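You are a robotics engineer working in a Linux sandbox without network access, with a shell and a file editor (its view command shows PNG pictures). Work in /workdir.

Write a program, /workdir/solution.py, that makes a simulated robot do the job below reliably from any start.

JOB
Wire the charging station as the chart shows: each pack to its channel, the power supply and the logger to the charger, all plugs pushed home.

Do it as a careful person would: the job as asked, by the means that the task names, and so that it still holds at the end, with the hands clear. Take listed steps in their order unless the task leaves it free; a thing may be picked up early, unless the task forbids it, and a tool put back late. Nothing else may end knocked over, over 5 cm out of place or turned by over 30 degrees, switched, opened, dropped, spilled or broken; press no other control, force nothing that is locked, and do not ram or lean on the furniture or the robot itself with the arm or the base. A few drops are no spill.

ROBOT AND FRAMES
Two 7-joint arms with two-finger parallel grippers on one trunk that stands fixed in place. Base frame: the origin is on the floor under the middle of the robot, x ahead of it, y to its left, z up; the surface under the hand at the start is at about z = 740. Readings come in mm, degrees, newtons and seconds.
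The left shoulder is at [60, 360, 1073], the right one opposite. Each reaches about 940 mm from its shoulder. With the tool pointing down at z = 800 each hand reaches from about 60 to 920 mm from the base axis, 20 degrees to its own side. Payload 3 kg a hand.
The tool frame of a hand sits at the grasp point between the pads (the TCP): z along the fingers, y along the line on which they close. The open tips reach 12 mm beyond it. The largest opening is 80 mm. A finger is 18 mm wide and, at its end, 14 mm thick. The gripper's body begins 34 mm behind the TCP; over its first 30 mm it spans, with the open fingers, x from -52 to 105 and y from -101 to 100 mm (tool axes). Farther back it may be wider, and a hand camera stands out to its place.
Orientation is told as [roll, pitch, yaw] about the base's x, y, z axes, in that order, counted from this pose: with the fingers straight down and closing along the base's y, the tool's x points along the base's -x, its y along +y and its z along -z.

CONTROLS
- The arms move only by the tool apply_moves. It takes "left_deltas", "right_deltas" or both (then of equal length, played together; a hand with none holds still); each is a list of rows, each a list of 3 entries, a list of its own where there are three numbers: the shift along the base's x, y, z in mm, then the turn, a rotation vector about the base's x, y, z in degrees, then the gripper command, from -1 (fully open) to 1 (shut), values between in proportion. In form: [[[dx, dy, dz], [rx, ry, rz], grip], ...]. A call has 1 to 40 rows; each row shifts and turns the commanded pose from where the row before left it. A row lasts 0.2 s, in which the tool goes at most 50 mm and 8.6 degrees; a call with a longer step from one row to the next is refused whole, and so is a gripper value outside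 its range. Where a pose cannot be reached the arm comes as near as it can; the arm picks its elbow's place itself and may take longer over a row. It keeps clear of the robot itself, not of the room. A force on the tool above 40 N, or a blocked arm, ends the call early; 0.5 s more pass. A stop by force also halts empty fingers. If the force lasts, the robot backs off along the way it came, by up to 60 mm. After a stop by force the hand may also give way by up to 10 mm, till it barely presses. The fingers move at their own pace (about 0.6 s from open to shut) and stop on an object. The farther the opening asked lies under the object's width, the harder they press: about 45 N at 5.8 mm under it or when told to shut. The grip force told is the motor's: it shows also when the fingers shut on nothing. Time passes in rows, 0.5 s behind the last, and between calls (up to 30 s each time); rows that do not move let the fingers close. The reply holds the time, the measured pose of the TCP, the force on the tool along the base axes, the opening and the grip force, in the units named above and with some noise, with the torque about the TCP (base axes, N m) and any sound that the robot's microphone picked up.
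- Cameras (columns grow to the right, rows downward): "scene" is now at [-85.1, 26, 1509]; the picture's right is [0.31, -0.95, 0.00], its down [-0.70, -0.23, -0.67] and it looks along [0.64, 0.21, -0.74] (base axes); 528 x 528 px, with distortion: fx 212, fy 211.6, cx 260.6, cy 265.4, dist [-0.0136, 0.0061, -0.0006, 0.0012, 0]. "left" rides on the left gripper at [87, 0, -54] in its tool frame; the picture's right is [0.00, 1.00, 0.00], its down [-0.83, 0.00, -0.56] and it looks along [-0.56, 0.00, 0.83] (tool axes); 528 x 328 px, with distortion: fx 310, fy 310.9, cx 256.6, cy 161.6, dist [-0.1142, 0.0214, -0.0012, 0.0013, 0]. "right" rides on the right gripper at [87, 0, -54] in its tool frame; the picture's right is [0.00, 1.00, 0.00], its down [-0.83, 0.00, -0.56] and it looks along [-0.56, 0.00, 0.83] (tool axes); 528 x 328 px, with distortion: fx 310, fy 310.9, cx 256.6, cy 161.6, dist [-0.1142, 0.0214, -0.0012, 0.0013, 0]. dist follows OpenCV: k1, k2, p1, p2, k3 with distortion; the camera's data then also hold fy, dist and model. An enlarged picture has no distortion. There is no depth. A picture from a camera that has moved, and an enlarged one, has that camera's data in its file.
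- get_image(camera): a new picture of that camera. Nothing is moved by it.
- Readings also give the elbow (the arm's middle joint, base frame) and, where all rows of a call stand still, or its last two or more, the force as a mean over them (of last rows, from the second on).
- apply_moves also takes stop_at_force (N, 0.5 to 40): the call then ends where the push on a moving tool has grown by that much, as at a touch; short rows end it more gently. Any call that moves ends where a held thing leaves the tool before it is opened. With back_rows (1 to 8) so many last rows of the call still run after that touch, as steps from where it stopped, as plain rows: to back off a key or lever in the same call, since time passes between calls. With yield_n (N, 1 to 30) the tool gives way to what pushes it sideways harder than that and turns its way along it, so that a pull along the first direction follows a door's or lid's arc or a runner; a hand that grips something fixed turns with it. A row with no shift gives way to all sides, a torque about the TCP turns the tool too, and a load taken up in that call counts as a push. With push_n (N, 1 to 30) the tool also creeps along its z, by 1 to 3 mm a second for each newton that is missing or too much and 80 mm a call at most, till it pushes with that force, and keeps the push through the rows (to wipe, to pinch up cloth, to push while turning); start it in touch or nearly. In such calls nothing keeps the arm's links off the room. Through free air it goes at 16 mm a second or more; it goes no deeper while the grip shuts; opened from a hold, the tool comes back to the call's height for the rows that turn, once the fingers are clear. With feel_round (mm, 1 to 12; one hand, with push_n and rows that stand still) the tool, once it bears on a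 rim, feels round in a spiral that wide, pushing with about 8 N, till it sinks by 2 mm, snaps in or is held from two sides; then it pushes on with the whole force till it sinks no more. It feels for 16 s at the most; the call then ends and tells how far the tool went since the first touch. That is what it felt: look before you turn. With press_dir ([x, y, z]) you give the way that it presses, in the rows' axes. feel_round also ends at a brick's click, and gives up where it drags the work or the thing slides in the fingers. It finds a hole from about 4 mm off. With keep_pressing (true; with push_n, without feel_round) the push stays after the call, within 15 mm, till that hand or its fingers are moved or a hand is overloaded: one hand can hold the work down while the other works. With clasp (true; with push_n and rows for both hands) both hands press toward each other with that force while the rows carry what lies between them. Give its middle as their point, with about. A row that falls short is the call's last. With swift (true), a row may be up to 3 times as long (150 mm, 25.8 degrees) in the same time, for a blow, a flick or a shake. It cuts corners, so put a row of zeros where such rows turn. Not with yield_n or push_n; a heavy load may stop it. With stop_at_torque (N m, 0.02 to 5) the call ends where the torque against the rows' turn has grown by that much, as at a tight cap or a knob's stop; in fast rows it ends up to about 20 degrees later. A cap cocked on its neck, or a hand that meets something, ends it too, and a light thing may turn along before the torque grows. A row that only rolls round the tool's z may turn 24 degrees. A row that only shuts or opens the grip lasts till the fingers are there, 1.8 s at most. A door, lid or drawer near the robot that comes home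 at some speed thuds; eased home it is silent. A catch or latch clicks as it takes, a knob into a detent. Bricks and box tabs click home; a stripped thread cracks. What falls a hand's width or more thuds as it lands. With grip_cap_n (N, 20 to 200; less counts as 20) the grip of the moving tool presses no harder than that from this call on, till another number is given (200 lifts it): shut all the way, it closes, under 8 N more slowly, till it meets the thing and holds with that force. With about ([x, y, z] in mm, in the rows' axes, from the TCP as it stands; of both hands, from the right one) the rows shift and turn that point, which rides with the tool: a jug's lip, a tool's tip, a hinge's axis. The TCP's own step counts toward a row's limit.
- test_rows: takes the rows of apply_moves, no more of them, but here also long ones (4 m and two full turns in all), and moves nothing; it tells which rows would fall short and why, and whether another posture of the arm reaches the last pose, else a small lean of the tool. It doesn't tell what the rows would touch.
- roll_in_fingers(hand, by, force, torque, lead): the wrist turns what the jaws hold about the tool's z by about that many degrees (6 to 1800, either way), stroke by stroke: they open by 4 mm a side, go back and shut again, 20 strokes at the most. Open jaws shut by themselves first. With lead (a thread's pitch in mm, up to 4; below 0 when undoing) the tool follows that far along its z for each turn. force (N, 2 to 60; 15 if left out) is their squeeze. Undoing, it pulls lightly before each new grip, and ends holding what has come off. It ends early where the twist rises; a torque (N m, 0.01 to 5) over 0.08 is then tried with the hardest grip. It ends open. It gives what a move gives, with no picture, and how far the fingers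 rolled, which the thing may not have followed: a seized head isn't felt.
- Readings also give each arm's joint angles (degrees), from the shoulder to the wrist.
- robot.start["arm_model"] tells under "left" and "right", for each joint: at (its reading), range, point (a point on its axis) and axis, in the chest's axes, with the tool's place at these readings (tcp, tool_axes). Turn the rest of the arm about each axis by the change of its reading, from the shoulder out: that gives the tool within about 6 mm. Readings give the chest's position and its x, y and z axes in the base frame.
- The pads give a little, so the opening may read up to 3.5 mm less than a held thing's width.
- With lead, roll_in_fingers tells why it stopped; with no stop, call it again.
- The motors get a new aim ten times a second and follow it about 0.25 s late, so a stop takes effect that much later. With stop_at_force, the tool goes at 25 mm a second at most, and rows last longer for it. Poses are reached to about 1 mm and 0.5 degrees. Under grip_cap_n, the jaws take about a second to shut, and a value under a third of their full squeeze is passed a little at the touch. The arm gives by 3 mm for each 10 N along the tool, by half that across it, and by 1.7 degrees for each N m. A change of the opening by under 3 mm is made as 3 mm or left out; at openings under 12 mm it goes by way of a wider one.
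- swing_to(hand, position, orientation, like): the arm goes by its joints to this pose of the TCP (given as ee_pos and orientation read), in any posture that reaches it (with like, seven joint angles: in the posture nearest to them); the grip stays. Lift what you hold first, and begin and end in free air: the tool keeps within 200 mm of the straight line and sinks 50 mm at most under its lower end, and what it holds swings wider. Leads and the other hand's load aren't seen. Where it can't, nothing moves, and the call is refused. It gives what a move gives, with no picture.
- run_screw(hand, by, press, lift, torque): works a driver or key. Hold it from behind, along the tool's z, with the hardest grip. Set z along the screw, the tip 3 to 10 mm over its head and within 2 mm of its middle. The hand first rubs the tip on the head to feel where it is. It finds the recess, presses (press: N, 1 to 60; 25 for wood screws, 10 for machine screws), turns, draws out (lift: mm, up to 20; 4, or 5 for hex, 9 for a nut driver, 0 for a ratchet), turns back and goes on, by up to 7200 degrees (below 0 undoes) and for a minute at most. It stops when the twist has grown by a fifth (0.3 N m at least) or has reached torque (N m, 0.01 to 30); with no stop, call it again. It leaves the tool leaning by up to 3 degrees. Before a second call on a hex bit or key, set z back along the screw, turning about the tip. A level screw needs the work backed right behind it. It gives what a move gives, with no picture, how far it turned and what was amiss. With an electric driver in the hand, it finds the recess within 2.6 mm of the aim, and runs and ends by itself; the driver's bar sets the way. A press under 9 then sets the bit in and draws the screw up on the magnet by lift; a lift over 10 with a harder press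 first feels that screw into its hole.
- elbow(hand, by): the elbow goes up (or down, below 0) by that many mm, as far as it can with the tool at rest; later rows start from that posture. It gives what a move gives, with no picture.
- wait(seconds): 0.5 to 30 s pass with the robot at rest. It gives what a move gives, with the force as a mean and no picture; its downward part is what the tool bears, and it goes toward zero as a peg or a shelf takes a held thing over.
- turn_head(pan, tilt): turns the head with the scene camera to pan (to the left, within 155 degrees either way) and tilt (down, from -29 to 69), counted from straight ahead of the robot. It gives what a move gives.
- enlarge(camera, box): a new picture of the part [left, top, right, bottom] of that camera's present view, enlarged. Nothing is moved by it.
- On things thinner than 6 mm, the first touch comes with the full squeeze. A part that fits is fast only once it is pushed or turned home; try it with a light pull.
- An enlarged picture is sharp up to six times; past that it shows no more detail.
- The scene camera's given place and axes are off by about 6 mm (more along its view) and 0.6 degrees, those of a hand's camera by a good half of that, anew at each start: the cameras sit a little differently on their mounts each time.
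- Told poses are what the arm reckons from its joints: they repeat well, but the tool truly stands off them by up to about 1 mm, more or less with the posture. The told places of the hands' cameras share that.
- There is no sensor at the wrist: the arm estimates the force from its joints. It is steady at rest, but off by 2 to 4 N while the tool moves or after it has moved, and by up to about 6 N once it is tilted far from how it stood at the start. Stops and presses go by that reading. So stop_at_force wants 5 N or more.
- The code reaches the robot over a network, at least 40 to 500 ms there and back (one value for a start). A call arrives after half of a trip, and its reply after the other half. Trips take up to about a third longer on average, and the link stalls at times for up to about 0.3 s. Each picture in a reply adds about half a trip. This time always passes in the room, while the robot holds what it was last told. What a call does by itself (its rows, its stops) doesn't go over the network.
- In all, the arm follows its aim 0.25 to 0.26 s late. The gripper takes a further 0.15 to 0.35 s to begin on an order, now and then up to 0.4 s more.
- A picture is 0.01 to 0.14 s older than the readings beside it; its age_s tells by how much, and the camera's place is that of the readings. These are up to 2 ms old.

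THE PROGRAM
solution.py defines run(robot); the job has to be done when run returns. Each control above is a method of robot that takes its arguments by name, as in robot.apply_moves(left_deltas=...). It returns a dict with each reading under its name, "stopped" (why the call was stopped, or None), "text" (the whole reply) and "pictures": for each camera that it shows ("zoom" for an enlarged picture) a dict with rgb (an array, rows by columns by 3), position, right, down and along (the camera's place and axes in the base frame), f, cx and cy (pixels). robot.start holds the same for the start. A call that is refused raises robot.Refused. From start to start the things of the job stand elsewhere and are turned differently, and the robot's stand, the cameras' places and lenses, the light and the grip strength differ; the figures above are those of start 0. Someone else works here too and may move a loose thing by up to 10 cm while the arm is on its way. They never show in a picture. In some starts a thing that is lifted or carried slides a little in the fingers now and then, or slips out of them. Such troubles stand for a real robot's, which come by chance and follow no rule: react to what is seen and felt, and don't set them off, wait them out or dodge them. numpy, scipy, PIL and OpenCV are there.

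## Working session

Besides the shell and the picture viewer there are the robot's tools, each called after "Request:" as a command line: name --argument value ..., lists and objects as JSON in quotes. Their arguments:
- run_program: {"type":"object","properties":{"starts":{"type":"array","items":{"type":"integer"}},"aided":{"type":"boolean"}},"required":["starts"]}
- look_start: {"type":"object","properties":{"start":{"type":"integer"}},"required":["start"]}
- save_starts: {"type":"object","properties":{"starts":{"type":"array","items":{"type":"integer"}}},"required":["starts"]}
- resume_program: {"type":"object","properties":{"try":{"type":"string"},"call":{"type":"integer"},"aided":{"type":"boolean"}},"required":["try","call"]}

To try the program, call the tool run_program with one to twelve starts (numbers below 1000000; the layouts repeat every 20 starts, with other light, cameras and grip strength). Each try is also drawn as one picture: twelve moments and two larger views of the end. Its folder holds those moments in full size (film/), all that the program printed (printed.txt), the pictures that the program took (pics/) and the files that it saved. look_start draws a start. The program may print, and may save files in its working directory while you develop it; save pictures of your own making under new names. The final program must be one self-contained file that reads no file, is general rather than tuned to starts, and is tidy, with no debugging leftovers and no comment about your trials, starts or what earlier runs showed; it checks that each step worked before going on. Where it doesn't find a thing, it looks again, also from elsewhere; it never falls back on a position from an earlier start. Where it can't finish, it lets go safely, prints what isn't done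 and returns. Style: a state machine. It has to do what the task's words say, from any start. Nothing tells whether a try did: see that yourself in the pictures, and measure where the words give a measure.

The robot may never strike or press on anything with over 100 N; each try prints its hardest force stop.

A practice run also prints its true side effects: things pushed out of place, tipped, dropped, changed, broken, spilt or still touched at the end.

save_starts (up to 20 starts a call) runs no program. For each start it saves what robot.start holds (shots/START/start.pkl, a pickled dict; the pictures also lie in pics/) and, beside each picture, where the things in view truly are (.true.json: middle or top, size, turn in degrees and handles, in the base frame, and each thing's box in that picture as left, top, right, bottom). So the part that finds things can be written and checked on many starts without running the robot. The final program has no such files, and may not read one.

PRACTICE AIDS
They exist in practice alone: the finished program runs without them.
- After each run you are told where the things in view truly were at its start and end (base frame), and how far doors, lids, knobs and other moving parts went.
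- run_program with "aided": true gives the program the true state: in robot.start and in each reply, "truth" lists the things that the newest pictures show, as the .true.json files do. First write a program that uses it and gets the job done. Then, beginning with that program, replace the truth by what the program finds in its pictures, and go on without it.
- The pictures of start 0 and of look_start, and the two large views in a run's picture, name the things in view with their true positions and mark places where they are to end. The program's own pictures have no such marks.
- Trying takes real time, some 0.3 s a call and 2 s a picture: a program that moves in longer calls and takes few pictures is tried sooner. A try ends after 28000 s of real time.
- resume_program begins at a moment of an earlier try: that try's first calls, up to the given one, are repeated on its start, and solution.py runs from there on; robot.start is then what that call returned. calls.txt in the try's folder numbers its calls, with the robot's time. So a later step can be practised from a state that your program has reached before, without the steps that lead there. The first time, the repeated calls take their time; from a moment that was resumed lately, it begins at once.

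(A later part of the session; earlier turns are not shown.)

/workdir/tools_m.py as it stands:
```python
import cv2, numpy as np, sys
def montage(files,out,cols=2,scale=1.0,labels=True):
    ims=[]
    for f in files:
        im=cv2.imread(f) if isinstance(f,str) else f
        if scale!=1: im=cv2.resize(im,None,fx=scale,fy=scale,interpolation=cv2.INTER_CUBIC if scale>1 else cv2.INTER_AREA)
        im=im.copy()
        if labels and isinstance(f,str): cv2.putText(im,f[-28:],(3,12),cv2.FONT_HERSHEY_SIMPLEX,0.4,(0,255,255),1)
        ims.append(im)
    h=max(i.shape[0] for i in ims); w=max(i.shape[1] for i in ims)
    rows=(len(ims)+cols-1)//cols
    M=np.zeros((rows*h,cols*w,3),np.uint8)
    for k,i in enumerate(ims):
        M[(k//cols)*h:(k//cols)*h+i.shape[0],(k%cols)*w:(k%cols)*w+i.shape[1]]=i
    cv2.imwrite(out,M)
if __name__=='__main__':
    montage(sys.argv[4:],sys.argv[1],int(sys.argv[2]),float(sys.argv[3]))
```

Request:
run_program --starts '[127,109,96,97,98,99,100,102,103,106,110,115]'

```text
start 127: the program ran to its end; ended at 980 s after 489 calls; force stops 0; side effects: none; picture: runs/028_start127/film.png
truly, at the start (base frame, mm): black power lead middle [503.0, 149.0, 743.0]; black power plug middle [624.0, 175.0, 746.0], turned -89.0 degrees; black power plug middle [625.0, 127.0, 746.0], turned -89.0 degrees; red charging lead middle [498.0, 364.0, 743.0]; yellow charging plug middle [615.0, 404.0, 746.0], turned -85.0 degrees; yellow charging plug middle [620.0, 355.0, 746.0], turned -84.0 degrees; red charging lead middle [561.0, 325.0, 744.0]; yellow charging plug middle [677.0, 285.0, 746.0], turned -121.0 degrees; yellow charging plug middle [652.0, 243.0, 746.0], turned -121.0 degrees; red charging lead middle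 [452.0, -19.0, 743.0]; yellow charging plug middle [575.0, -15.0, 746.0], turned -100.0 degrees; yellow charging plug middle [567.0, -63.0, 746.0], turned -100.0 degrees; red charging lead middle [516.0, -147.0, 743.0]; yellow charging plug middle [631.0, -102.0, 746.0], turned -80.0 degrees; yellow charging plug middle [639.0, -149.0, 746.0], turned -80.0 degrees; white data lead middle [567.0, 9.0, 743.0]
truly, at the end (base frame, mm): black power lead middle [583.0, 307.0, 758.0]; black power plug middle [692.0, 420.0, 772.0], turned -90.0 degrees; red charging lead middle [586.0, 262.0, 758.0]; yellow charging plug middle [691.0, 350.0, 772.0], turned -90.0 degrees; yellow charging plug middle [691.0, 145.0, 772.0], turned -90.0 degrees; red charging lead middle [578.0, 223.0, 758.0]; yellow charging plug middle [691.0, 290.0, 772.0], turned -90.0 degrees; yellow charging plug middle [691.0, 185.0, 772.0], turned -90.0 degrees; red charging lead middle [574.0, 15.0, 759.0]; yellow charging plug middle [691.0, 65.0, 772.0], turned -90.0 degrees; yellow charging plug middle [691.0, -40.0, 772.0], turned -90.0 degrees; red charging lead middle [581.0, 2.0, 760.0]; yellow charging plug middle [691.0, 105.0, 772.0], turned -90.0 degrees; yellow charging plug middle [691.0, -100.0, 772.0], turned -90.0 degrees; white data lead middle [601.0, -40.0, 759.0]; white data plug middle [691.0, 25.0, 772.0], turned -90.0 degrees
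All twelve plugs are home.

start 109: the program ran to its end; ended at 1268 s after 618 calls; force stops 5, the hardest at 40 N; side effects: none; picture: runs/028_start109/film.png
truly, at the start (base frame, mm): black power lead middle [569.0, 155.0, 744.0]; black power plug middle [651.0, 134.0, 746.0], turned -69.0 degrees; black power plug middle [668.0, 89.0, 746.0], turned -70.0 degrees; red charging lead middle [528.0, 427.0, 743.0]; yellow charging plug middle [649.0, 410.0, 746.0], turned -110.0 degrees; yellow charging plug middle [633.0, 364.0, 746.0], turned -110.0 degrees; red charging lead middle [443.0, 212.0, 743.0]; yellow charging plug middle [564.0, 228.0, 746.0], turned -89.0 degrees; yellow charging plug middle [561.0, 179.0, 746.0], turned -93.0 degrees; red charging lead middle [534.0, 10.0, 743.0]; yellow charging plug middle [656.0, -4.0, 746.0], turned -108.0 degrees; yellow charging plug middle [641.0, -50.0, 746.0], turned -108.0 degrees; red charging lead middle [538.0, -143.0, 743.0]; yellow charging plug middle [652.0, -97.0, 746.0], turned -79.0 degrees; yellow charging plug middle [661.0, -144.0, 746.0], turned -79.0 degrees; white data lead middle [460.0, 111.0, 743.0]
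truly, at the end (base frame, mm): black power lead middle [614.0, 294.0, 759.0]; black power plug middle [692.0, 420.0, 772.0], turned -90.0 degrees; black power plug middle [692.0, 225.0, 772.0], turned 90.0 degrees; red charging lead middle [588.0, 283.0, 752.0]; yellow charging plug middle [691.0, 350.0, 772.0], turned -90.0 degrees; yellow charging plug middle [691.0, 185.0, 772.0], turned -90.0 degrees; red charging lead middle [605.0, 268.0, 757.0]; yellow charging plug middle [691.0, 290.0, 772.0], turned -90.0 degrees; yellow charging plug middle [691.0, 145.0, 772.0], turned -90.0 degrees; red charging lead middle [573.0, 12.0, 754.0]; yellow charging plug middle [691.0, 65.0, 772.0], turned -90.0 degrees; yellow charging plug middle [691.0, -40.0, 772.0], turned -90.0 degrees; red charging lead middle [582.0, 0.0, 757.0]; yellow charging plug middle [691.0, 105.0, 772.0], turned -90.0 degrees; yellow charging plug middle [691.0, -100.0, 772.0], turned -90.0 degrees; white data lead middle [581.0, -72.0, 757.0]
All twelve plugs are home.

start 96: the program ran to its end; ended at 820 s after 391 calls; force stops 2, the hardest at 40 N; side effects: none; picture: runs/028_start96/film.png
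truly, at the start (base frame, mm): black power lead middle [519.0, 167.0, 743.0]; black power plug middle [643.0, 170.0, 746.0], turned -100.0 degrees; black power plug middle [634.0, 123.0, 746.0], turned -100.0 degrees; red charging lead middle [575.0, 482.0, 743.0]; yellow charging plug middle [698.0, 480.0, 746.0], turned -102.0 degrees; yellow charging plug middle [688.0, 433.0, 746.0], turned -102.0 degrees; red charging lead middle [610.0, 262.0, 743.0]; yellow charging plug middle [728.0, 298.0, 746.0], turned -84.0 degrees; yellow charging plug middle [732.0, 250.0, 746.0], turned -84.0 degrees; red charging lead middle [614.0, -109.0, 746.0]; yellow charging plug middle [706.0, -29.0, 746.0], turned -63.0 degrees; yellow charging plug middle [728.0, -72.0, 746.0], turned -63.0 degrees; red charging lead middle [512.0, -86.0, 743.0]; yellow charging plug middle [635.0, -82.0, 746.0], turned -100.0 degrees; yellow charging plug middle [627.0, -130.0, 746.0], turned -100.0 degrees; white data lead middle [611.0, 84.0, 743.0]
truly, at the end (base frame, mm): black power lead middle [631.0, 318.0, 755.0]; black power plug middle [742.0, 225.0, 772.0], turned -90.0 degrees; red charging lead middle [632.0, 247.0, 758.0]; yellow charging plug middle [741.0, 145.0, 772.0], turned -90.0 degrees; red charging lead middle [623.0, 236.0, 754.0]; yellow charging plug middle [741.0, 185.0, 772.0], turned -90.0 degrees; red charging lead middle [627.0, -1.0, 760.0]; yellow charging plug middle [741.0, 65.0, 772.0], turned -90.0 degrees; yellow charging plug middle [741.0, -40.0, 772.0], turned -90.0 degrees; red charging lead middle [632.0, 1.0, 759.0]; yellow charging plug middle [741.0, 105.0, 772.0], turned -90.0 degrees; yellow charging plug middle [741.0, -99.0, 772.0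], turned -90.0 degrees; white data lead middle [631.0, -78.0, 754.0]; white data plug middle [741.0, 25.0, 772.0], turned -90.0 degrees; white data plug middle [742.0, -170.0, 772.0], turned -90.0 degrees; teal mailer left front ear middle [487.0, -481.0, 741.0], turned to -0.0 degrees (shut 90.0, open 0.0)
truly, parts that move: teal mailer left front ear turns from 90 (shut) to 0 (open) degrees: -0 at the start, -0 to -0 on the way, -0 at the end
All twelve plugs are home.

start 97: the program ran to its end; ended at 734 s after 357 calls; force stops 0; side effects: none; picture: runs/028_start97/film.png
truly, at the start (base frame, mm): black power lead middle [530.0, 179.0, 743.0]; black power plug middle [653.0, 169.0, 746.0], turned -105.0 degrees; black power plug middle [640.0, 123.0, 746.0], turned -105.0 degrees; red charging lead middle [498.0, 494.0, 743.0]; yellow charging plug middle [616.0, 459.0, 746.0], turned -118.0 degrees; yellow charging plug middle [593.0, 417.0, 746.0], turned -118.0 degrees; red charging lead middle [553.0, 305.0, 743.0]; yellow charging plug middle [670.0, 343.0, 746.0], turned -83.0 degrees; yellow charging plug middle [676.0, 295.0, 746.0], turned -83.0 degrees; red charging lead middle [595.0, 26.0, 743.0]; yellow charging plug middle [718.0, 31.0, 746.0], turned -99.0 degrees; yellow charging plug middle [711.0, -17.0, 746.0], turned -99.0 degrees; red charging lead middle [493.0, -26.0, 743.0]; yellow charging plug middle [615.0, -43.0, 746.0], turned -109.0 degrees; yellow charging plug middle [599.0, -88.0, 746.0], turned -109.0 degrees; white data lead middle [581.0, 104.0, 744.0]
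truly, at the end (base frame, mm): black power lead middle [630.0, 373.0, 757.0]; black power plug middle [742.0, 275.0, 772.0], turned -90.0 degrees; red charging lead middle [623.0, 287.0, 756.0]; yellow charging plug middle [741.0, 340.0, 772.0], turned -90.0 degrees; yellow charging plug middle [741.0, 235.0, 772.0], turned -90.0 degrees; red charging lead middle [632.0, 297.0, 755.0]; yellow charging plug middle [741.0, 400.0, 772.0], turned -90.0 degrees; yellow charging plug middle [741.0, 195.0, 772.0], turned -90.0 degrees; red charging lead middle [627.0, 42.0, 756.0]; yellow charging plug middle [741.0, 115.0, 772.0], turned -90.0 degrees; yellow charging plug middle [741.0, 10.0, 772.0], turned -90.0 degrees; red charging lead middle [635.0, 43.0, 755.0]; yellow charging plug middle [741.0, 155.0, 772.0], turned -90.0 degrees; yellow charging plug middle [741.0, -50.0, 771.0], turned -90.0 degrees; white data lead middle [639.0, 4.0, 758.0]; white data plug middle [742.0, 75.0, 772.0], turned -90.0 degrees
All twelve plugs are home.

start 98: the program ran to its end; ended at 875 s after 412 calls; force stops 0; side effects: none; picture: runs/028_start98/film.png
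truly, at the start (base frame, mm): black power lead middle [513.0, 169.0, 744.0]; black power plug middle [627.0, 202.0, 747.0], turned 108.0 degrees; black power plug middle [633.0, 168.0, 746.0], turned 85.0 degrees; red charging lead middle [398.0, 379.0, 742.0]; yellow charging plug middle [521.0, 383.0, 746.0], turned -99.0 degrees; yellow charging plug middle [513.0, 336.0, 746.0], turned -99.0 degrees; red charging lead middle [524.0, 274.0, 743.0]; yellow charging plug middle [628.0, 339.0, 746.0], turned -69.0 degrees; yellow charging plug middle [645.0, 294.0, 746.0], turned -69.0 degrees; red charging lead middle [483.0, -94.0, 745.0]; yellow charging plug middle [566.0, -5.0, 746.0], turned -56.0 degrees; yellow charging plug middle [598.0, -45.0, 746.0], turned -59.0 degrees; red charging lead middle [511.0, -139.0, 744.0]; yellow charging plug middle [630.0, -170.0, 746.0], turned -117.0 degrees; yellow charging plug middle [609.0, -213.0, 746.0], turned -117.0 degrees; white data lead middle [540.0, 107.0, 744.0]
truly, at the end (base frame, mm): black power lead middle [582.0, 319.0, 757.0]; black power plug middle [692.0, 225.0, 772.0], turned 90.0 degrees; black power plug middle [692.0, 420.0, 772.0], turned 90.0 degrees; red charging lead middle [573.0, 239.0, 757.0]; yellow charging plug middle [691.0, 290.0, 772.0], turned -90.0 degrees; yellow charging plug middle [691.0, 185.0, 772.0], turned -90.0 degrees; red charging lead middle [582.0, 248.0, 755.0]; yellow charging plug middle [691.0, 350.0, 772.0], turned -90.0 degrees; yellow charging plug middle [691.0, 145.0, 772.0], turned -90.0 degrees; red charging lead middle [574.0, 11.0, 754.0]; yellow charging plug middle [691.0, 65.0, 772.0], turned -90.0 degrees; yellow charging plug middle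 [691.0, -40.0, 772.0], turned -90.0 degrees; red charging lead middle [582.0, 3.0, 758.0]; yellow charging plug middle [691.0, 105.0, 772.0], turned -90.0 degrees; yellow charging plug middle [691.0, -100.0, 772.0], turned -90.0 degrees; white data lead middle [583.0, -64.0, 755.0]
All twelve plugs are home.

start 99: the program ran to its end; ended at 794 s after 376 calls; force stops 0; side effects: none; picture: runs/028_start99/film.png
truly, at the start (base frame, mm): black power lead middle [559.0, 89.0, 743.0]; black power plug middle [656.0, 116.0, 746.0], turned -55.0 degrees; black power plug middle [684.0, 77.0, 746.0], turned -55.0 degrees; red charging lead middle [471.0, 431.0, 743.0]; yellow charging plug middle [593.0, 421.0, 746.0], turned -106.0 degrees; yellow charging plug middle [580.0, 375.0, 746.0], turned -106.0 degrees; red charging lead middle [442.0, 277.0, 743.0]; yellow charging plug middle [560.0, 312.0, 746.0], turned -85.0 degrees; yellow charging plug middle [565.0, 264.0, 746.0], turned -85.0 degrees; red charging lead middle [461.0, -34.0, 744.0]; yellow charging plug middle [584.0, -38.0, 746.0], turned -103.0 degrees; yellow charging plug middle [572.0, -86.0, 746.0], turned -102.0 degrees; red charging lead middle [535.0, -95.0, 743.0]; yellow charging plug middle [655.0, -68.0, 746.0], turned -89.0 degrees; yellow charging plug middle [656.0, -116.0, 746.0], turned -89.0 degrees; white data lead middle [466.0, 51.0, 743.0]
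truly, at the end (base frame, mm): black power lead middle [588.0, 336.0, 763.0]; black power plug middle [692.0, 225.0, 772.0], turned -90.0 degrees; red charging lead middle [573.0, 239.0, 756.0]; yellow charging plug middle [691.0, 290.0, 772.0], turned -90.0 degrees; yellow charging plug middle [691.0, 185.0, 772.0], turned -90.0 degrees; red charging lead middle [582.0, 249.0, 755.0]; yellow charging plug middle [691.0, 350.0, 772.0], turned -90.0 degrees; yellow charging plug middle [691.0, 145.0, 772.0], turned -90.0 degrees; red charging lead middle [576.0, -1.0, 756.0]; yellow charging plug middle [691.0, 65.0, 772.0], turned -90.0 degrees; yellow charging plug middle [691.0, -40.0, 772.0], turned -90.0 degrees; red charging lead middle [584.0, -7.0, 755.0]; yellow charging plug middle [691.0, 105.0, 772.0], turned -90.0 degrees; yellow charging plug middle [691.0, -99.0, 772.0], turned -90.0 degrees; white data lead middle [588.0, -47.0, 757.0]; white data plug middle [691.0, 25.0, 772.0], turned -90.0 degrees
All twelve plugs are home.

start 100: the program ran to its end; ended at 970 s after 464 calls; force stops 1, the hardest at 41 N; side effects: none; picture: runs/028_start100/film.png
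truly, at the start (base frame, mm): black power lead middle [603.0, 141.0, 743.0]; black power plug middle [709.0, 198.0, 746.0], turned -67.0 degrees; black power plug middle [728.0, 154.0, 746.0], turned -67.0 degrees; red charging lead middle [580.0, 466.0, 743.0]; yellow charging plug middle [687.0, 526.0, 746.0], turned -72.0 degrees; yellow charging plug middle [702.0, 480.0, 746.0], turned -72.0 degrees; red charging lead middle [608.0, 318.0, 743.0]; yellow charging plug middle [690.0, 409.0, 746.0], turned -53.0 degrees; yellow charging plug middle [719.0, 371.0, 746.0], turned -53.0 degrees; red charging lead middle [532.0, 33.0, 743.0]; yellow charging plug middle [655.0, 35.0, 746.0], turned -99.0 degrees; yellow charging plug middle [646.0, -12.0, 746.0], turned -98.0 degrees; red charging lead middle [600.0, -62.0, 743.0]; yellow charging plug middle [719.0, -33.0, 746.0], turned -88.0 degrees; yellow charging plug middle [721.0, -81.0, 746.0], turned -88.0 degrees; white data lead middle [569.0, 64.0, 744.0]
truly, at the end (base frame, mm): black power lead middle [631.0, 364.0, 755.0]; black power plug middle [742.0, 275.0, 772.0], turned -90.0 degrees; red charging lead middle [632.0, 298.0, 756.0]; yellow charging plug middle [741.0, 400.0, 772.0], turned -90.0 degrees; yellow charging plug middle [741.0, 195.0, 772.0], turned -90.0 degrees; red charging lead middle [629.0, 312.0, 758.0]; yellow charging plug middle [741.0, 340.0, 772.0], turned -90.0 degrees; yellow charging plug middle [741.0, 235.0, 772.0], turned -90.0 degrees; red charging lead middle [638.0, 100.0, 755.0]; yellow charging plug middle [741.0, 115.0, 772.0], turned -90.0 degrees; yellow charging plug middle [741.0, 10.0, 772.0], turned -90.0 degrees; red charging lead middle [634.0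, 39.0, 757.0]; yellow charging plug middle [741.0, 155.0, 772.0], turned -90.0 degrees; yellow charging plug middle [741.0, -50.0, 772.0], turned -90.0 degrees; white data lead middle [637.0, -4.0, 754.0]; white data plug middle [741.0, 75.0, 772.0], turned -90.0 degrees
All twelve plugs are home.

start 102: the program ran to its end; ended at 628 s after 342 calls; force stops 0; side effects: none; picture: runs/028_start102/film.png
truly, at the start (base frame, mm): black power lead middle [470.0, 127.0, 743.0]; black power plug middle [573.0, 195.0, 746.0], turned -68.0 degrees; black power plug middle [591.0, 150.0, 746.0], turned -68.0 degrees; red charging lead middle [483.0, 373.0, 743.0]; yellow charging plug middle [604.0, 396.0, 746.0], turned -91.0 degrees; yellow charging plug middle [603.0, 348.0, 746.0], turned -91.0 degrees; red charging lead middle [521.0, 250.0, 743.0]; yellow charging plug middle [630.0, 306.0, 746.0], turned -74.0 degrees; yellow charging plug middle [644.0, 260.0, 746.0], turned -74.0 degrees; red charging lead middle [452.0, -8.0, 745.0]; yellow charging plug middle [578.0, -3.0, 746.0], turned -98.0 degrees; yellow charging plug middle [565.0, -51.0, 746.0], turned -95.0 degrees; red charging lead middle [508.0, -152.0, 743.0]; yellow charging plug middle [630.0, -133.0, 746.0], turned -92.0 degrees; yellow charging plug middle [628.0, -181.0, 746.0], turned -92.0 degrees; white data lead middle [531.0, -16.0, 743.0]
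truly, at the end (base frame, mm): black power lead middle [580.0, 324.0, 757.0]; black power plug middle [692.0, 420.0, 772.0], turned -90.0 degrees; black power plug middle [692.0, 225.0, 772.0], turned -90.0 degrees; red charging lead middle [582.0, 247.0, 757.0]; yellow charging plug middle [691.0, 350.0, 772.0], turned -90.0 degrees; yellow charging plug middle [691.0, 145.0, 772.0], turned -90.0 degrees; red charging lead middle [574.0, 242.0, 754.0]; yellow charging plug middle [691.0, 290.0, 772.0], turned -90.0 degrees; yellow charging plug middle [691.0, 185.0, 772.0], turned -90.0 degrees; red charging lead middle [583.0, -9.0, 756.0]; yellow charging plug middle [691.0, 105.0, 772.0], turned -90.0 degrees; yellow charging plug middle [691.0, -100.0, 772.0], turned -90.0 degrees; red charging lead middle [573.0, 16.0, 756.0]; yellow charging plug middle [691.0, 65.0, 772.0], turned -90.0 degrees; yellow charging plug middle [691.0, -40.0, 772.0], turned -90.0 degrees; white data lead middle [588.0, -54.0, 756.0]
All twelve plugs are home.

start 103: the program ran to its end; ended at 872 s after 448 calls; force stops 0; side effects: none; picture: runs/028_start103/film.png
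truly, at the start (base frame, mm): black power lead middle [589.0, 189.0, 743.0]; black power plug middle [701.0, 244.0, 746.0], turned -80.0 degrees; black power plug middle [709.0, 197.0, 746.0], turned -80.0 degrees; red charging lead middle [527.0, 465.0, 743.0]; yellow charging plug middle [648.0, 448.0, 746.0], turned -109.0 degrees; yellow charging plug middle [633.0, 403.0, 746.0], turned -109.0 degrees; red charging lead middle [502.0, 262.0, 743.0]; yellow charging plug middle [623.0, 281.0, 746.0], turned -92.0 degrees; yellow charging plug middle [621.0, 233.0, 746.0], turned -92.0 degrees; red charging lead middle [489.0, -50.0, 743.0]; yellow charging plug middle [604.0, -7.0, 746.0], turned -81.0 degrees; yellow charging plug middle [611.0, -55.0, 746.0], turned -81.0 degrees; red charging lead middle [587.0, -102.0, 743.0]; yellow charging plug middle [713.0, -107.0, 746.0], turned -119.0 degrees; yellow charging plug middle [689.0, -149.0, 746.0], turned -119.0 degrees; white data lead middle [520.0, 73.0, 743.0]
truly, at the end (base frame, mm): black power lead middle [637.0, 308.0, 757.0]; red charging lead middle [623.0, 236.0, 756.0]; yellow charging plug middle [741.0, 290.0, 772.0], turned -90.0 degrees; yellow charging plug middle [741.0, 185.0, 772.0], turned -90.0 degrees; red charging lead middle [635.0, 262.0, 756.0]; yellow charging plug middle [741.0, 145.0, 772.0], turned -90.0 degrees; red charging lead middle [623.0, 12.0, 754.0]; yellow charging plug middle [741.0, 65.0, 772.0], turned -90.0 degrees; yellow charging plug middle [741.0, -40.0, 772.0], turned -90.0 degrees; red charging lead middle [634.0, -10.0, 759.0]; yellow charging plug middle [741.0, 105.0, 772.0], turned -90.0 degrees; yellow charging plug middle [741.0, -100.0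, 772.0], turned -90.0 degrees; white data lead middle [630.0, -70.0, 756.0]; white data plug middle [741.0, 25.0, 772.0], turned -90.0 degrees; white data plug middle [742.0, -170.0, 772.0], turned -90.0 degrees; teal mailer left front ear middle [487.0, -481.0, 741.0], turned to -0.0 degrees (shut 90.0, open 0.0)
truly, parts that move: teal mailer left front ear turns from 90 (shut) to 0 (open) degrees: -0 at the start, -0 to -0 on the way, -0 at the end
All twelve plugs are home.

start 106: the program ran to its end; ended at 869 s after 387 calls; force stops 1, the hardest at 40 N; side effects: none; picture: runs/028_start106/film.png
truly, at the start (base frame, mm): black power lead middle [504.0, 250.0, 749.0]; black power plug middle [620.0, 282.0, 746.0], turned -87.0 degrees; black power plug middle [622.0, 232.0, 746.0], turned -88.0 degrees; red charging lead middle [435.0, 344.0, 744.0]; yellow charging plug middle [531.0, 420.0, 746.0], turned -62.0 degrees; yellow charging plug middle [554.0, 377.0, 746.0], turned -65.0 degrees; red charging lead middle [439.0, 274.0, 743.0]; yellow charging plug middle [560.0, 281.0, 746.0], turned -97.0 degrees; yellow charging plug middle [558.0, 235.0, 746.0], turned -97.0 degrees; red charging lead middle [514.0, -69.0, 744.0]; yellow charging plug middle [612.0, 4.0, 746.0], turned -68.0 degrees; yellow charging plug middle [630.0, -40.0, 746.0], turned -68.0 degrees; red charging lead middle [414.0, -32.0, 743.0]; yellow charging plug middle [536.0, -41.0, 746.0], turned -106.0 degrees; yellow charging plug middle [524.0, -87.0, 746.0], turned -106.0 degrees; white data lead middle [439.0, 130.0, 743.0]
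truly, at the end (base frame, mm): black power lead middle [541.0, 302.0, 762.0]; black power plug middle [642.0, 420.0, 772.0], turned -90.0 degrees; black power plug middle [642.0, 225.0, 772.0], turned -90.0 degrees; red charging lead middle [532.0, 246.0, 757.0]; yellow charging plug middle [641.0, 350.0, 772.0], turned -90.0 degrees; yellow charging plug middle [641.0, 145.0, 772.0], turned -90.0 degrees; red charging lead middle [526.0, 254.0, 755.0]; yellow charging plug middle [641.0, 290.0, 772.0], turned -90.0 degrees; yellow charging plug middle [641.0, 185.0, 772.0], turned -90.0 degrees; red charging lead middle [526.0, -6.0, 757.0]; yellow charging plug middle [641.0, 65.0, 772.0], turned -90.0 degrees; yellow charging plug middle [641.0, -40.0, 772.0], turned -90.0 degrees; red charging lead middle [532.0, 6.0, 757.0]; yellow charging plug middle [641.0, 105.0, 772.0], turned -90.0 degrees; yellow charging plug middle [641.0, -100.0, 772.0], turned -90.0 degrees; white data lead middle [533.0, -70.0, 755.0]
All twelve plugs are home.

start 110: the program ran to its end; ended at 948 s after 425 calls; force stops 0; side effects: none; picture: runs/028_start110/film.png
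truly, at the start (base frame, mm): black power lead middle [490.0, 165.0, 744.0]; black power plug middle [619.0, 167.0, 746.0], turned -99.0 degrees; black power plug middle [599.0, 115.0, 746.0], turned -101.0 degrees; red charging lead middle [484.0, 337.0, 743.0]; yellow charging plug middle [586.0, 405.0, 746.0], turned -67.0 degrees; yellow charging plug middle [605.0, 361.0, 746.0], turned -67.0 degrees; red charging lead middle [554.0, 328.0, 746.0]; yellow charging plug middle [665.0, 371.0, 746.0], turned -79.0 degrees; yellow charging plug middle [674.0, 323.0, 746.0], turned -79.0 degrees; red charging lead middle [444.0, 39.0, 743.0]; yellow charging plug middle [564.0, 62.0, 746.0], turned -90.0 degrees; yellow charging plug middle [564.0, 14.0, 746.0], turned -90.0 degrees; red charging lead middle [555.0, -49.0, 743.0]; yellow charging plug middle [670.0, -6.0, 746.0], turned -80.0 degrees; yellow charging plug middle [678.0, -53.0, 746.0], turned -80.0 degrees; white data lead middle [567.0, 186.0, 743.0]
truly, at the end (base frame, mm): black power lead middle [586.0, 299.0, 757.0]; black power plug middle [692.0, 420.0, 772.0], turned -89.0 degrees; red charging lead middle [584.0, 257.0, 759.0]; yellow charging plug middle [691.0, 350.0, 772.0], turned -90.0 degrees; yellow charging plug middle [691.0, 145.0, 772.0], turned -90.0 degrees; red charging lead middle [578.0, 259.0, 757.0]; yellow charging plug middle [691.0, 185.0, 772.0], turned -90.0 degrees; red charging lead middle [582.0, 3.0, 757.0]; yellow charging plug middle [691.0, 105.0, 772.0], turned -90.0 degrees; yellow charging plug middle [691.0, -99.0, 772.0], turned -90.0 degrees; red charging lead middle [577.0, -4.0, 755.0]; yellow charging plug middle [691.0, 65.0, 772.0], turned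 -90.0 degrees; yellow charging plug middle [691.0, -39.0, 772.0], turned -90.0 degrees; white data lead middle [586.0, -61.0, 755.0]; white data plug middle [691.0, 25.0, 772.0], turned -90.0 degrees; white data plug middle [692.0, -170.0, 772.0], turned -90.0 degrees
truly, parts that move: teal mailer left front ear turns from 90 (shut) to 0 (open) degrees: -0 at the start, -0 to -0 on the way, -0 at the end
All twelve plugs are home.

start 115: the program ran to its end; ended at 827 s after 376 calls; force stops 3, the hardest at 40 N; side effects: none; picture: runs/028_start115/film.png
truly, at the start (base frame, mm): black power lead middle [420.0, 333.0, 743.0]; black power plug middle [541.0, 307.0, 746.0], turned -113.0 degrees; black power plug middle [521.0, 262.0, 746.0], turned -111.0 degrees; red charging lead middle [398.0, 471.0, 743.0]; yellow charging plug middle [505.0, 532.0, 746.0], turned -71.0 degrees; yellow charging plug middle [520.0, 487.0, 746.0], turned -71.0 degrees; red charging lead middle [376.0, 314.0, 745.0]; yellow charging plug middle [474.0, 392.0, 746.0], turned -58.0 degrees; yellow charging plug middle [490.0, 352.0, 746.0], turned -58.0 degrees; red charging lead middle [368.0, 99.0, 743.0]; yellow charging plug middle [490.0, 84.0, 746.0], turned -109.0 degrees; yellow charging plug middle [475.0, 38.0, 746.0], turned -109.0 degrees; red charging lead middle [434.0, -111.0, 743.0]; yellow charging plug middle [535.0, -41.0, 746.0], turned -66.0 degrees; yellow charging plug middle [554.0, -85.0, 746.0], turned -66.0 degrees; white data lead middle [378.0, 173.0, 743.0]
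truly, at the end (base frame, mm): black power lead middle [489.0, 408.0, 759.0]; black power plug middle [592.0, 325.0, 772.0], turned -90.0 degrees; red charging lead middle [473.0, 342.0, 756.0]; yellow charging plug middle [591.0, 390.0, 772.0], turned -90.0 degrees; yellow charging plug middle [591.0, 285.0, 772.0], turned -90.0 degrees; red charging lead middle [487.0, 362.0, 756.0]; yellow charging plug middle [591.0, 450.0, 772.0], turned -90.0 degrees; yellow charging plug middle [591.0, 245.0, 773.0], turned -90.0 degrees; red charging lead middle [484.0, 86.0, 754.0]; yellow charging plug middle [591.0, 205.0, 771.0], turned -90.0 degrees; yellow charging plug middle [591.0, 0.0, 772.0], turned -90.0 degrees; red charging lead middle [479.0, 89.0, 755.0]; yellow charging plug middle [591.0, 165.0, 772.0], turned -90.0 degrees; yellow charging plug middle [591.0, 60.0, 772.0], turned -90.0 degrees; white data lead middle [487.0, 43.0, 762.0]; white data plug middle [591.0, 125.0, 772.0], turned -90.0 degrees
All twelve plugs are home.
```

```bash
cd /workdir && ls && python3 show.py 028_109 | cut -c1-260 && python3 ends.py 028 109
```

```text
ba0.py
ba1.py
build.sh
dev.py
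dump.py
ends.py
exp_head.py
footer.py
geo.py
lg.py
m1.py
m2.py
mkres.py
old
pics
replay.py
runs
shots
show.py
solution.py
src
start0
stats.py
t1.py
t10.py
t11.py
t12.py
t13.py
t13b.py
t14.py
t15.py
t16.py
t17.py
t18.py
t19.py
t2.py
t20.py
t21.py
t22.py
t23.py
t24.py
t25.py
t26.py
t27.py
t3.py
t4.py
t5.py
t6.py
t7.py
t8.py
t9.py
tmp
tools_m.py
x_c.py
x_drag.py
x_drop.py
x_park.py
x_pat.py
x_relay.py
x_res.py
x_sweep.py
c49 3a y PLUG_IN>4 l 2.2 |ok
c65 3b y PLUG_IN>2 l 0.0 |ok
c81 0a y PLUG_IN>5 l 0.0 |ok
c97 0b y PLUG_IN>1 l 2.2 |ok
c113 5a b PLUG_IN>0 l 4.3 SLIDE ENTRY |ok
c134 2a y PLUG_IN>7 l 0.3 |ok
c150 2b y PLUG_IN>9 r 0.0 |ok
c166 1b y PLUG_IN>6 l 0.0 |ok
c182 1a y PLUG_IN>10 r 2.2 |ok
c198 4b w PULL>11 l 8.9
c212 4b w PLUG_IN>11 r 3.2 (pitch -12 z 13) |ok
c228 4a w PLUG_IN>8 l 0.0 |ok
c244 5b b PULL>3 l 22.4 |PINCH: something is in the way of the black plug
c253 5b b PULL>3 l 23.0 |PINCH: something is in the way of the black plug
c262 5b b PULL>3 l 25.1 |APPROACH: the cord of the black plug is not where it was
c268 5b b PULL>3 l 28.2 |PINCH: something is in the way of the black plug
c277 0a y UNPLUG>5 l 0.0 |POP@c282 |laydown
c290 5b b DRAG>3 l 15.8 SLIDE (pitch -15 z 14)
c302 5b b DRAG>3 l 17.4 SLIDE (pitch -7 z 13)
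c314 5b b PULL>3 l 20.6 |APPROACH: the cord of the black plug is not where it was
c320 0a y PULL>5 l 7.4 |PINCH: the fingers did not get a clean hold of the yellow lead
c331 5b b DRAG>3 l 22.7 SLIDE (pitch -11 z 16)
c343 3a y UNPLUG>4 l 0.0 |POP@c348 |laydown
c356 5b b PULL>3 l 10.0
c369 5b b PULL>3 l 9.8
c382 5b b PULL>3 l 11.8
c395 5b b DRAG>3 l 12.5 SLIDE
c408 5b b PLUG_IN>3 l 5.6 |feel |ok
c425 3a y DRAG>4 l 12.3 SLIDE |APPROACH: the yellow plug is not where it was
c434 3a y DRAG>4 l 17.9 SLIDE
c447 3a y DRAG>4 l 19.2 SLIDE (pitch 8 z 14)
c459 3a y PULL>4 l 8.3
c472 0a y PLUG_IN>5 l 0.0 |ok
c488 1b y UNPLUG>6 l 0.0 |POP@c493 |laydown
c501 3a y PLUG_IN>4 l 4.3 SLIDE (pitch 10 z 9) |ok
c519 1b y PLUG_IN>6 l 0.0 |ok
c618 - b SECURE>0 l 0 |All twelve plugs are home.
```

```bash
cd /workdir && cat src/d_model.py
```

```text
# --------------------------------------------------------------------------
# What lies on the table
# --------------------------------------------------------------------------
class Plug:
    """One end of a lead."""

    def __init__(self, kind):
        self.kind = kind
        self.mate = None
        self.pose = None        # where it was last seen or left
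        self.seen = False
        self.handled = False    # its lead was moved since the last survey
        self.socket = None      # the socket that it sits in
        self.goal = None        # the socket that it is meant for
        self.firm = False       # it has snapped in and is not suspected of having come out
        self.pressed = False    # no lead was moved since it was last pushed home
        self.cord = None        # points along its cord, from this end on
        self.whole = False      # the cord could be followed to the mate
        self.doubt = 0.0        # how little of its cord shows where it should begin
        self.under = {}         # for each other plug, how much its cord weighs on this one's
        self.threading = {}     # for each other plug, the signed count of its cord's crossings over this one's
        self.beneath = set()    # plugs whose cords run over this plug
        self.tries = []         # grasps that were tried on it
        self.made_room_for = None

    @property
    def waiting(self):
        """It was taken out for the sake of another plug, which has yet to have its turn."""
        other = self.made_room_for
        return other is not None and other.socket is None and len(other.tries) < 3

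    @property
    def tail(self):
        return self.pose([PLUG_SIZE[self.kind][0] - RELIEF, 0, 0])

    @property
    def sweep_z(self):
        """The height at which fingertips just pass over it."""
        return self.pose(plug_corners(self.kind))[:, 2].max() + SWEEP_Z - PLUG_HEIGHT


class Way(enum.Enum):
    """Ways to take a plug."""
    PLUG_IN = 'by its body, to plug it in'
    SHIFT = 'by its body, to lay it down in a better place'
    PULL = 'by its cord, to draw it into the open'
    DRAG = 'with shut fingertips on its top, to draw it into the open'
    PRESS = 'by its body, to press it home again'
    UNPLUG = 'by its body, to take it out of its socket'


def join(first, second):
    first.mate, second.mate = second, first


def match_plugs(table, plugs):
    """Tell which of the plugs in view is which, by their cords and by where they last were.

    Two leads exchange ends if their cords clearly show that they were mixed up.
    """
    kind = plugs[0].kind
    loose = [plug for plug in plugs if plug.socket is None]
    found = table.find_plugs(kind, [plug.pose for plug in loose if plug.pose])[:min(len(loose) + 2, 9)] if loose else []
    seated = [plug for plug in plugs if plug.socket is not None]
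    poses = [pose for pose, _ in found] + [plug.pose for plug in seated]
    absent = len(poses)
    link = np.full((absent + 1, absent + 1), 40.0)
    stretches, paths = [], {}
    for i, pose in enumerate(poses):
        others = [j for j in range(absent) if j != i]
        stretch, results = table.follow_cord(kind, [pose] + [poses[j] for j in others])
        stretches.append(stretch)
        for j, (cost, path) in zip(others, results):
            paths[i, j] = cost, path
    for i, j in itertools.combinations(range(absent), 2):
        cost, path = paths[i, j]
        if paths[j, i][0] < cost:
            cost, path = paths[j, i][0], paths[j, i][1][::-1]
        paths[i, j], paths[j, i] = (cost, path), (cost, path[::-1])
        link[i, j] = link[j, i] = min(cost, 40) + 0.01 * norm(poses[i].pos - poses[j].pos)

    def surprise(plug, pose):
        if plug.pose is None:
            return 0.0
        moved = norm(pose.pos - plug.pose.pos)
        return np.interp(moved, (0, 5, 40, 150, 600), (0, 0.5, 8, 12, 20)) * (0.4 if plug.handled else 1)

    choices = list(range(len(found))) + [absent] * max(len(loose) - len(found), 0)
    orders = np.array(list(itertools.permutations(choices, len(loose))), int)
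    index = {plug: orders[:, n] for n, plug in enumerate(loose)}
    index.update({plug: np.full(len(orders), len(found) + n) for n, plug in enumerate(seated)})
    total = sum(link[index[plug], index[plug.mate]] for plug in plugs) / 2
    for plug in loose:
        costs = [surprise(plug, pose) + 40 * (1 - quality) for pose, quality in found]
        total = total + np.array(costs + [40.0] * (len(seated) + 1))[index[plug]]
    chosen = {plug: rows[total.argmin()] for plug, rows in index.items()}
    for a, b in itertools.permutations(plugs, 2):
        now, other = ([link[chosen[p], chosen[q]] for p, q in ends]
                      for ends in (((a, a.mate), (b, b.mate)), ((a, b), (a.mate, b.mate))))
        if b is not a.mate and max(other) < 17 and sum(other) < sum(now) - 9:
            join(a.mate, b.mate)
            join(a, b)
    for plug, i in chosen.items():
        plug.seen = i != absent
        cost, path = paths.get((i, chosen[plug.mate]), (np.inf, None))
        plug.whole = cost < 38
        plug.cord = path if plug.whole else stretches[i][:36] if plug.seen else None
        if plug.seen:
            plug.pose, plug.handled = poses[i], False
            plug.doubt = 1 - sample(table.classes[CORD_COLOUR[kind]], stretches[i][2:12]).mean() + 0.2 * (not plug.whole)
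    for plug in plugs:
        if plug.mate.seen and not plug.seen:
            guess_from_cord(table, plug, stretches[chosen[plug.mate]])


def guess_from_cord(table, plug, path):
    """Put a plug that does not show at the end of the cord that comes from its mate."""
    inner, tail = table.place(path[[-4, -1]], PLUG_HEIGHT / 2)
    plug.pose = Pose(tail, turn(np.degrees(np.arctan2(*(tail - inner)[1::-1])))) @ Pose([24, 0, 0], np.eye(3))
    plug.cord, plug.mate.cord = path[::-1], path
    plug.whole = plug.mate.whole = plug.handled = True


def sort_layers(table, plugs):
    """Where two cords cross, tell from the colour there which of them lies on top.

    A crossing weighs the more, the nearer it is to the two plugs.
    """
    for plug, other in itertools.permutations(plugs, 2):
        plug.under[other] = plug.threading[other] = 0
        if other is plug.mate or plug.cord is None or other.cord is None:
            continue
        apart = norm(plug.cord[:, None] - other.cord) * table.step
        runs, count = ndimage.label(ndimage.binary_dilation(apart.min(1) < 2.9))
        shown = [sample(table.classes[CORD_COLOUR[end.kind]], plug.cord) * (apart.min(1) < 2.9) for end in (other, plug)]
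        mine, theirs = STRIDE * np.arange(len(plug.cord)), STRIDE * apart.argmin(1)
        weight = (0.35 + 0.65 * ramp(mine, 260, 100)) * (0.6 + ramp(theirs, 150, 30) * (other.socket is None))
        signs = np.r_[crossings(*(table.place(end.cord, 0.0) for end in (plug, other))), 0]
        for run in (runs == n for n in range(1, count + 1)):
            lead = (shown[0] - shown[1])[run & (apart.min(1) < 2.9)]
            covered = ramp(lead.max() + lead.min(), -0.3, 0.3)
            plug.under[other] = max(plug.under[other], covered * weight[run].max())
            plug.threading[other] += covered * signs[run].sum()


def hanging_height(end, along):
    """Height of a cord at some distance from the plug at this pose."""
    span = 35 if end.pos[2] < SOCKET_Z / 2 else 230
    return CORD_RADIUS + (end.pos[2] - CORD_RADIUS) * np.cos(np.pi / 2 * ramp(along, 0, span)) ** 2


def raise_cords(table, plugs):
    """Turn the cords' pixel paths into points, lifted where they leave a plug or climb over one."""
    lying = [plug for plug in plugs if plug.seen and plug.socket is None]
    for plug in plugs:
        plug.beneath = set()
    for plug in plugs:
        if plug.cord is None:
            continue
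        path = plug.cord
        along = STRIDE * np.arange(len(path))
        z = np.maximum(hanging_height(plug.pose, along), hanging_height(plug.mate.pose, along[::-1]) if plug.whole else 0)
        shows = sample(table.classes[CORD_COLOUR[plug.kind]], path) > 0.5
        for under in lying:
            rear, shoulder, _, width = PLUG_SIZE[under.kind]
            x, y, _ = under.pose.inverse()(table.place(path, np.maximum(z, PLUG_HEIGHT + CORD_RADIUS))).T
            over = shows & (x > rear) & (x < shoulder + 3) & (abs(y) < width / 2)
            if under in (plug, plug.mate):
                over &= (along if under is plug else along[::-1]) > 40
            if over.sum() >= 2:
                under.beneath.add(plug)
                gap = abs(along[:, None] - along[over]).min(1)
                z = np.maximum(z, CORD_RADIUS + PLUG_HEIGHT * np.cos(np.pi / 2 * ramp(gap, 0, 55)) ** 2)
        plug.cord = table.place(path, z)


class Obstacles:
    """What is on the table around one plug: solid things as heights on a grid of 1 mm, cords as points."""
    CORNER = np.array([-400, -540])

    def __init__(self, table, plugs, around):
        self.z = np.zeros((560, 1080), np.float32)
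        rows = [np.zeros((0, 5))]
        for plug in plugs:
            if plug.cord is not None:
                along = STRIDE * np.arange(len(plug.cord))
                ends = [(plug, along), (plug.mate, along[::-1])][:1 + plug.whole]
                rows.append(np.c_[plug.cord, np.min([arc + 999 * (end.socket is None) for end, arc in ends], 0),
                                  np.min([arc + 999 * (end is not around) for end, arc in ends], 0)])
            if plug.cord is not None and plug is not around:
                rear = PLUG_SIZE[plug.kind][0]
                self.add_solid(plug.pose(plug_corners(plug.kind)), plug.pose.pos[2] + PLUG_HEIGHT / 2)
                self.add_solid(plug.pose(grid((rear, rear - RELIEF), (-3, 3), [0])), plug.pose.pos[2] + 3.5)
        rows = np.vstack(rows)
        self.cords = rows[:, :3]
        self.play = rows[:, 3]      # length of cord to the nearest plug that sits in a socket
        self.own = rows[:, 4]       # length of cord to the plug itself
        self.loops = [plug for plug in plugs if plug.whole and None not in (plug.socket, plug.mate.socket)]
        self.lying = [plug for plug in plugs if plug.pose and plug.socket is None and plug not in (around, around.mate)]
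        for front, middle, half, top in STATION_BLOCKS:
            self.add_solid(grid((front, 150), (middle - half, middle + half), [0]), top)
        places = table.place(np.argwhere(table.bulky)[:, ::-1], 10.0)
        cells = self.cells(places[places[:, 1] < 0])
        self.z[cells] = np.maximum(self.z[cells], 30)
        self.tight, self.loose = (cv2.dilate(self.z, cv2.getStructuringElement(cv2.MORPH_ELLIPSE, (n, n))) for n in (3, 9))
        taken = self.z > 0
        taken[self.cells(self.cords[self.own > 140])] = True
        self.room = distance_to(taken)

    def cells(self, points):
        index = np.round(points[..., :2] - self.CORNER).astype(int)
        return np.clip(index[..., 0], 0, len(self.z) - 1), np.clip(index[..., 1], 0, self.z.shape[1] - 1)

    def add_solid(self, corners, top):
        mask = np.zeros(self.z.shape, np.uint8)
        cv2.fillConvexPoly(mask, cv2.convexHull(np.stack(self.cells(corners)[::-1], -1).astype(np.int32)), 1)
        np.maximum(self.z, mask * np.float32(top), out=self.z)

    def clearance(self, pose, opening):
        """How far a hand must be raised to clear the solid things, and how narrowly it then passes them."""
        tips, rest = (pose(points) for points in hand_underside(opening))
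        at_tips, at_rest = self.cells(tips), self.cells(rest)
        rise = max(0, (self.tight[at_tips] + 0.3 - tips[:, 2]).max(), (self.tight[at_rest] + 2 - rest[:, 2]).max())
        graze = (max(0, (self.loose[at_tips] - tips[:, 2]).max() - rise)
                 + max(0, (self.loose[at_rest] + 4 - rest[:, 2]).max() - rise))
        return rise, min(graze, 14.0)

    def cords_around(self, pose, chosen):
        """The chosen cord points near a hand: how far ahead and to the left of its fingertips, how high, and their play."""
        x, y, z = ((self.cords - pose([0, 0, -FINGER_TIP]) * [1, 1, 0]) @ turn(pose.yaw)).T
        near = chosen & (np.hypot(x, y) < 70)
        return x[near], y[near], z[near], self.play[near]

    def cords_beside(self, pose, chosen):
        """Sideways offset, height and play of the chosen cord points that lie abreast of the fingers."""
        x, y, z, play = self.cords_around(pose, chosen)
        abreast = (x < 11.5) & (x > z * np.tan(np.radians(pose.pitch)) - 11.5)
        return y[abreast], z[abreast], play[abreast]


@functools.lru_cache(None)
def hand_underside(opening):
    """Points of the fingertips with the gap between them, and of the rest of the hand."""
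    inner = opening / 2
    tips = grid(np.linspace(-9, 9, 7), np.linspace(0, inner + FINGER, 11), [-FINGER_TIP])
    rest = np.vstack([grid((-10, -5, 0, 5, 10), [inner + y], [z]) for y, z in ((14, 5), (17, 9), (20, 13), (23, 18), (26, 22))]
                     + [grid([-9], inner + np.array([0, 7, 14]), (0, 12, 24)),
                        grid((-22, 22), np.linspace(0, 101, 14), [34]), grid((-31, 31), np.linspace(0, 101, 14), [50]),
                        grid((30, 52), (0, 16), [46]), grid((-105, -97, -80), (0, 8, 16), [48])])
    return [np.vstack([points, points * [1, -1, 1]]) for points in (tips, rest)]
```

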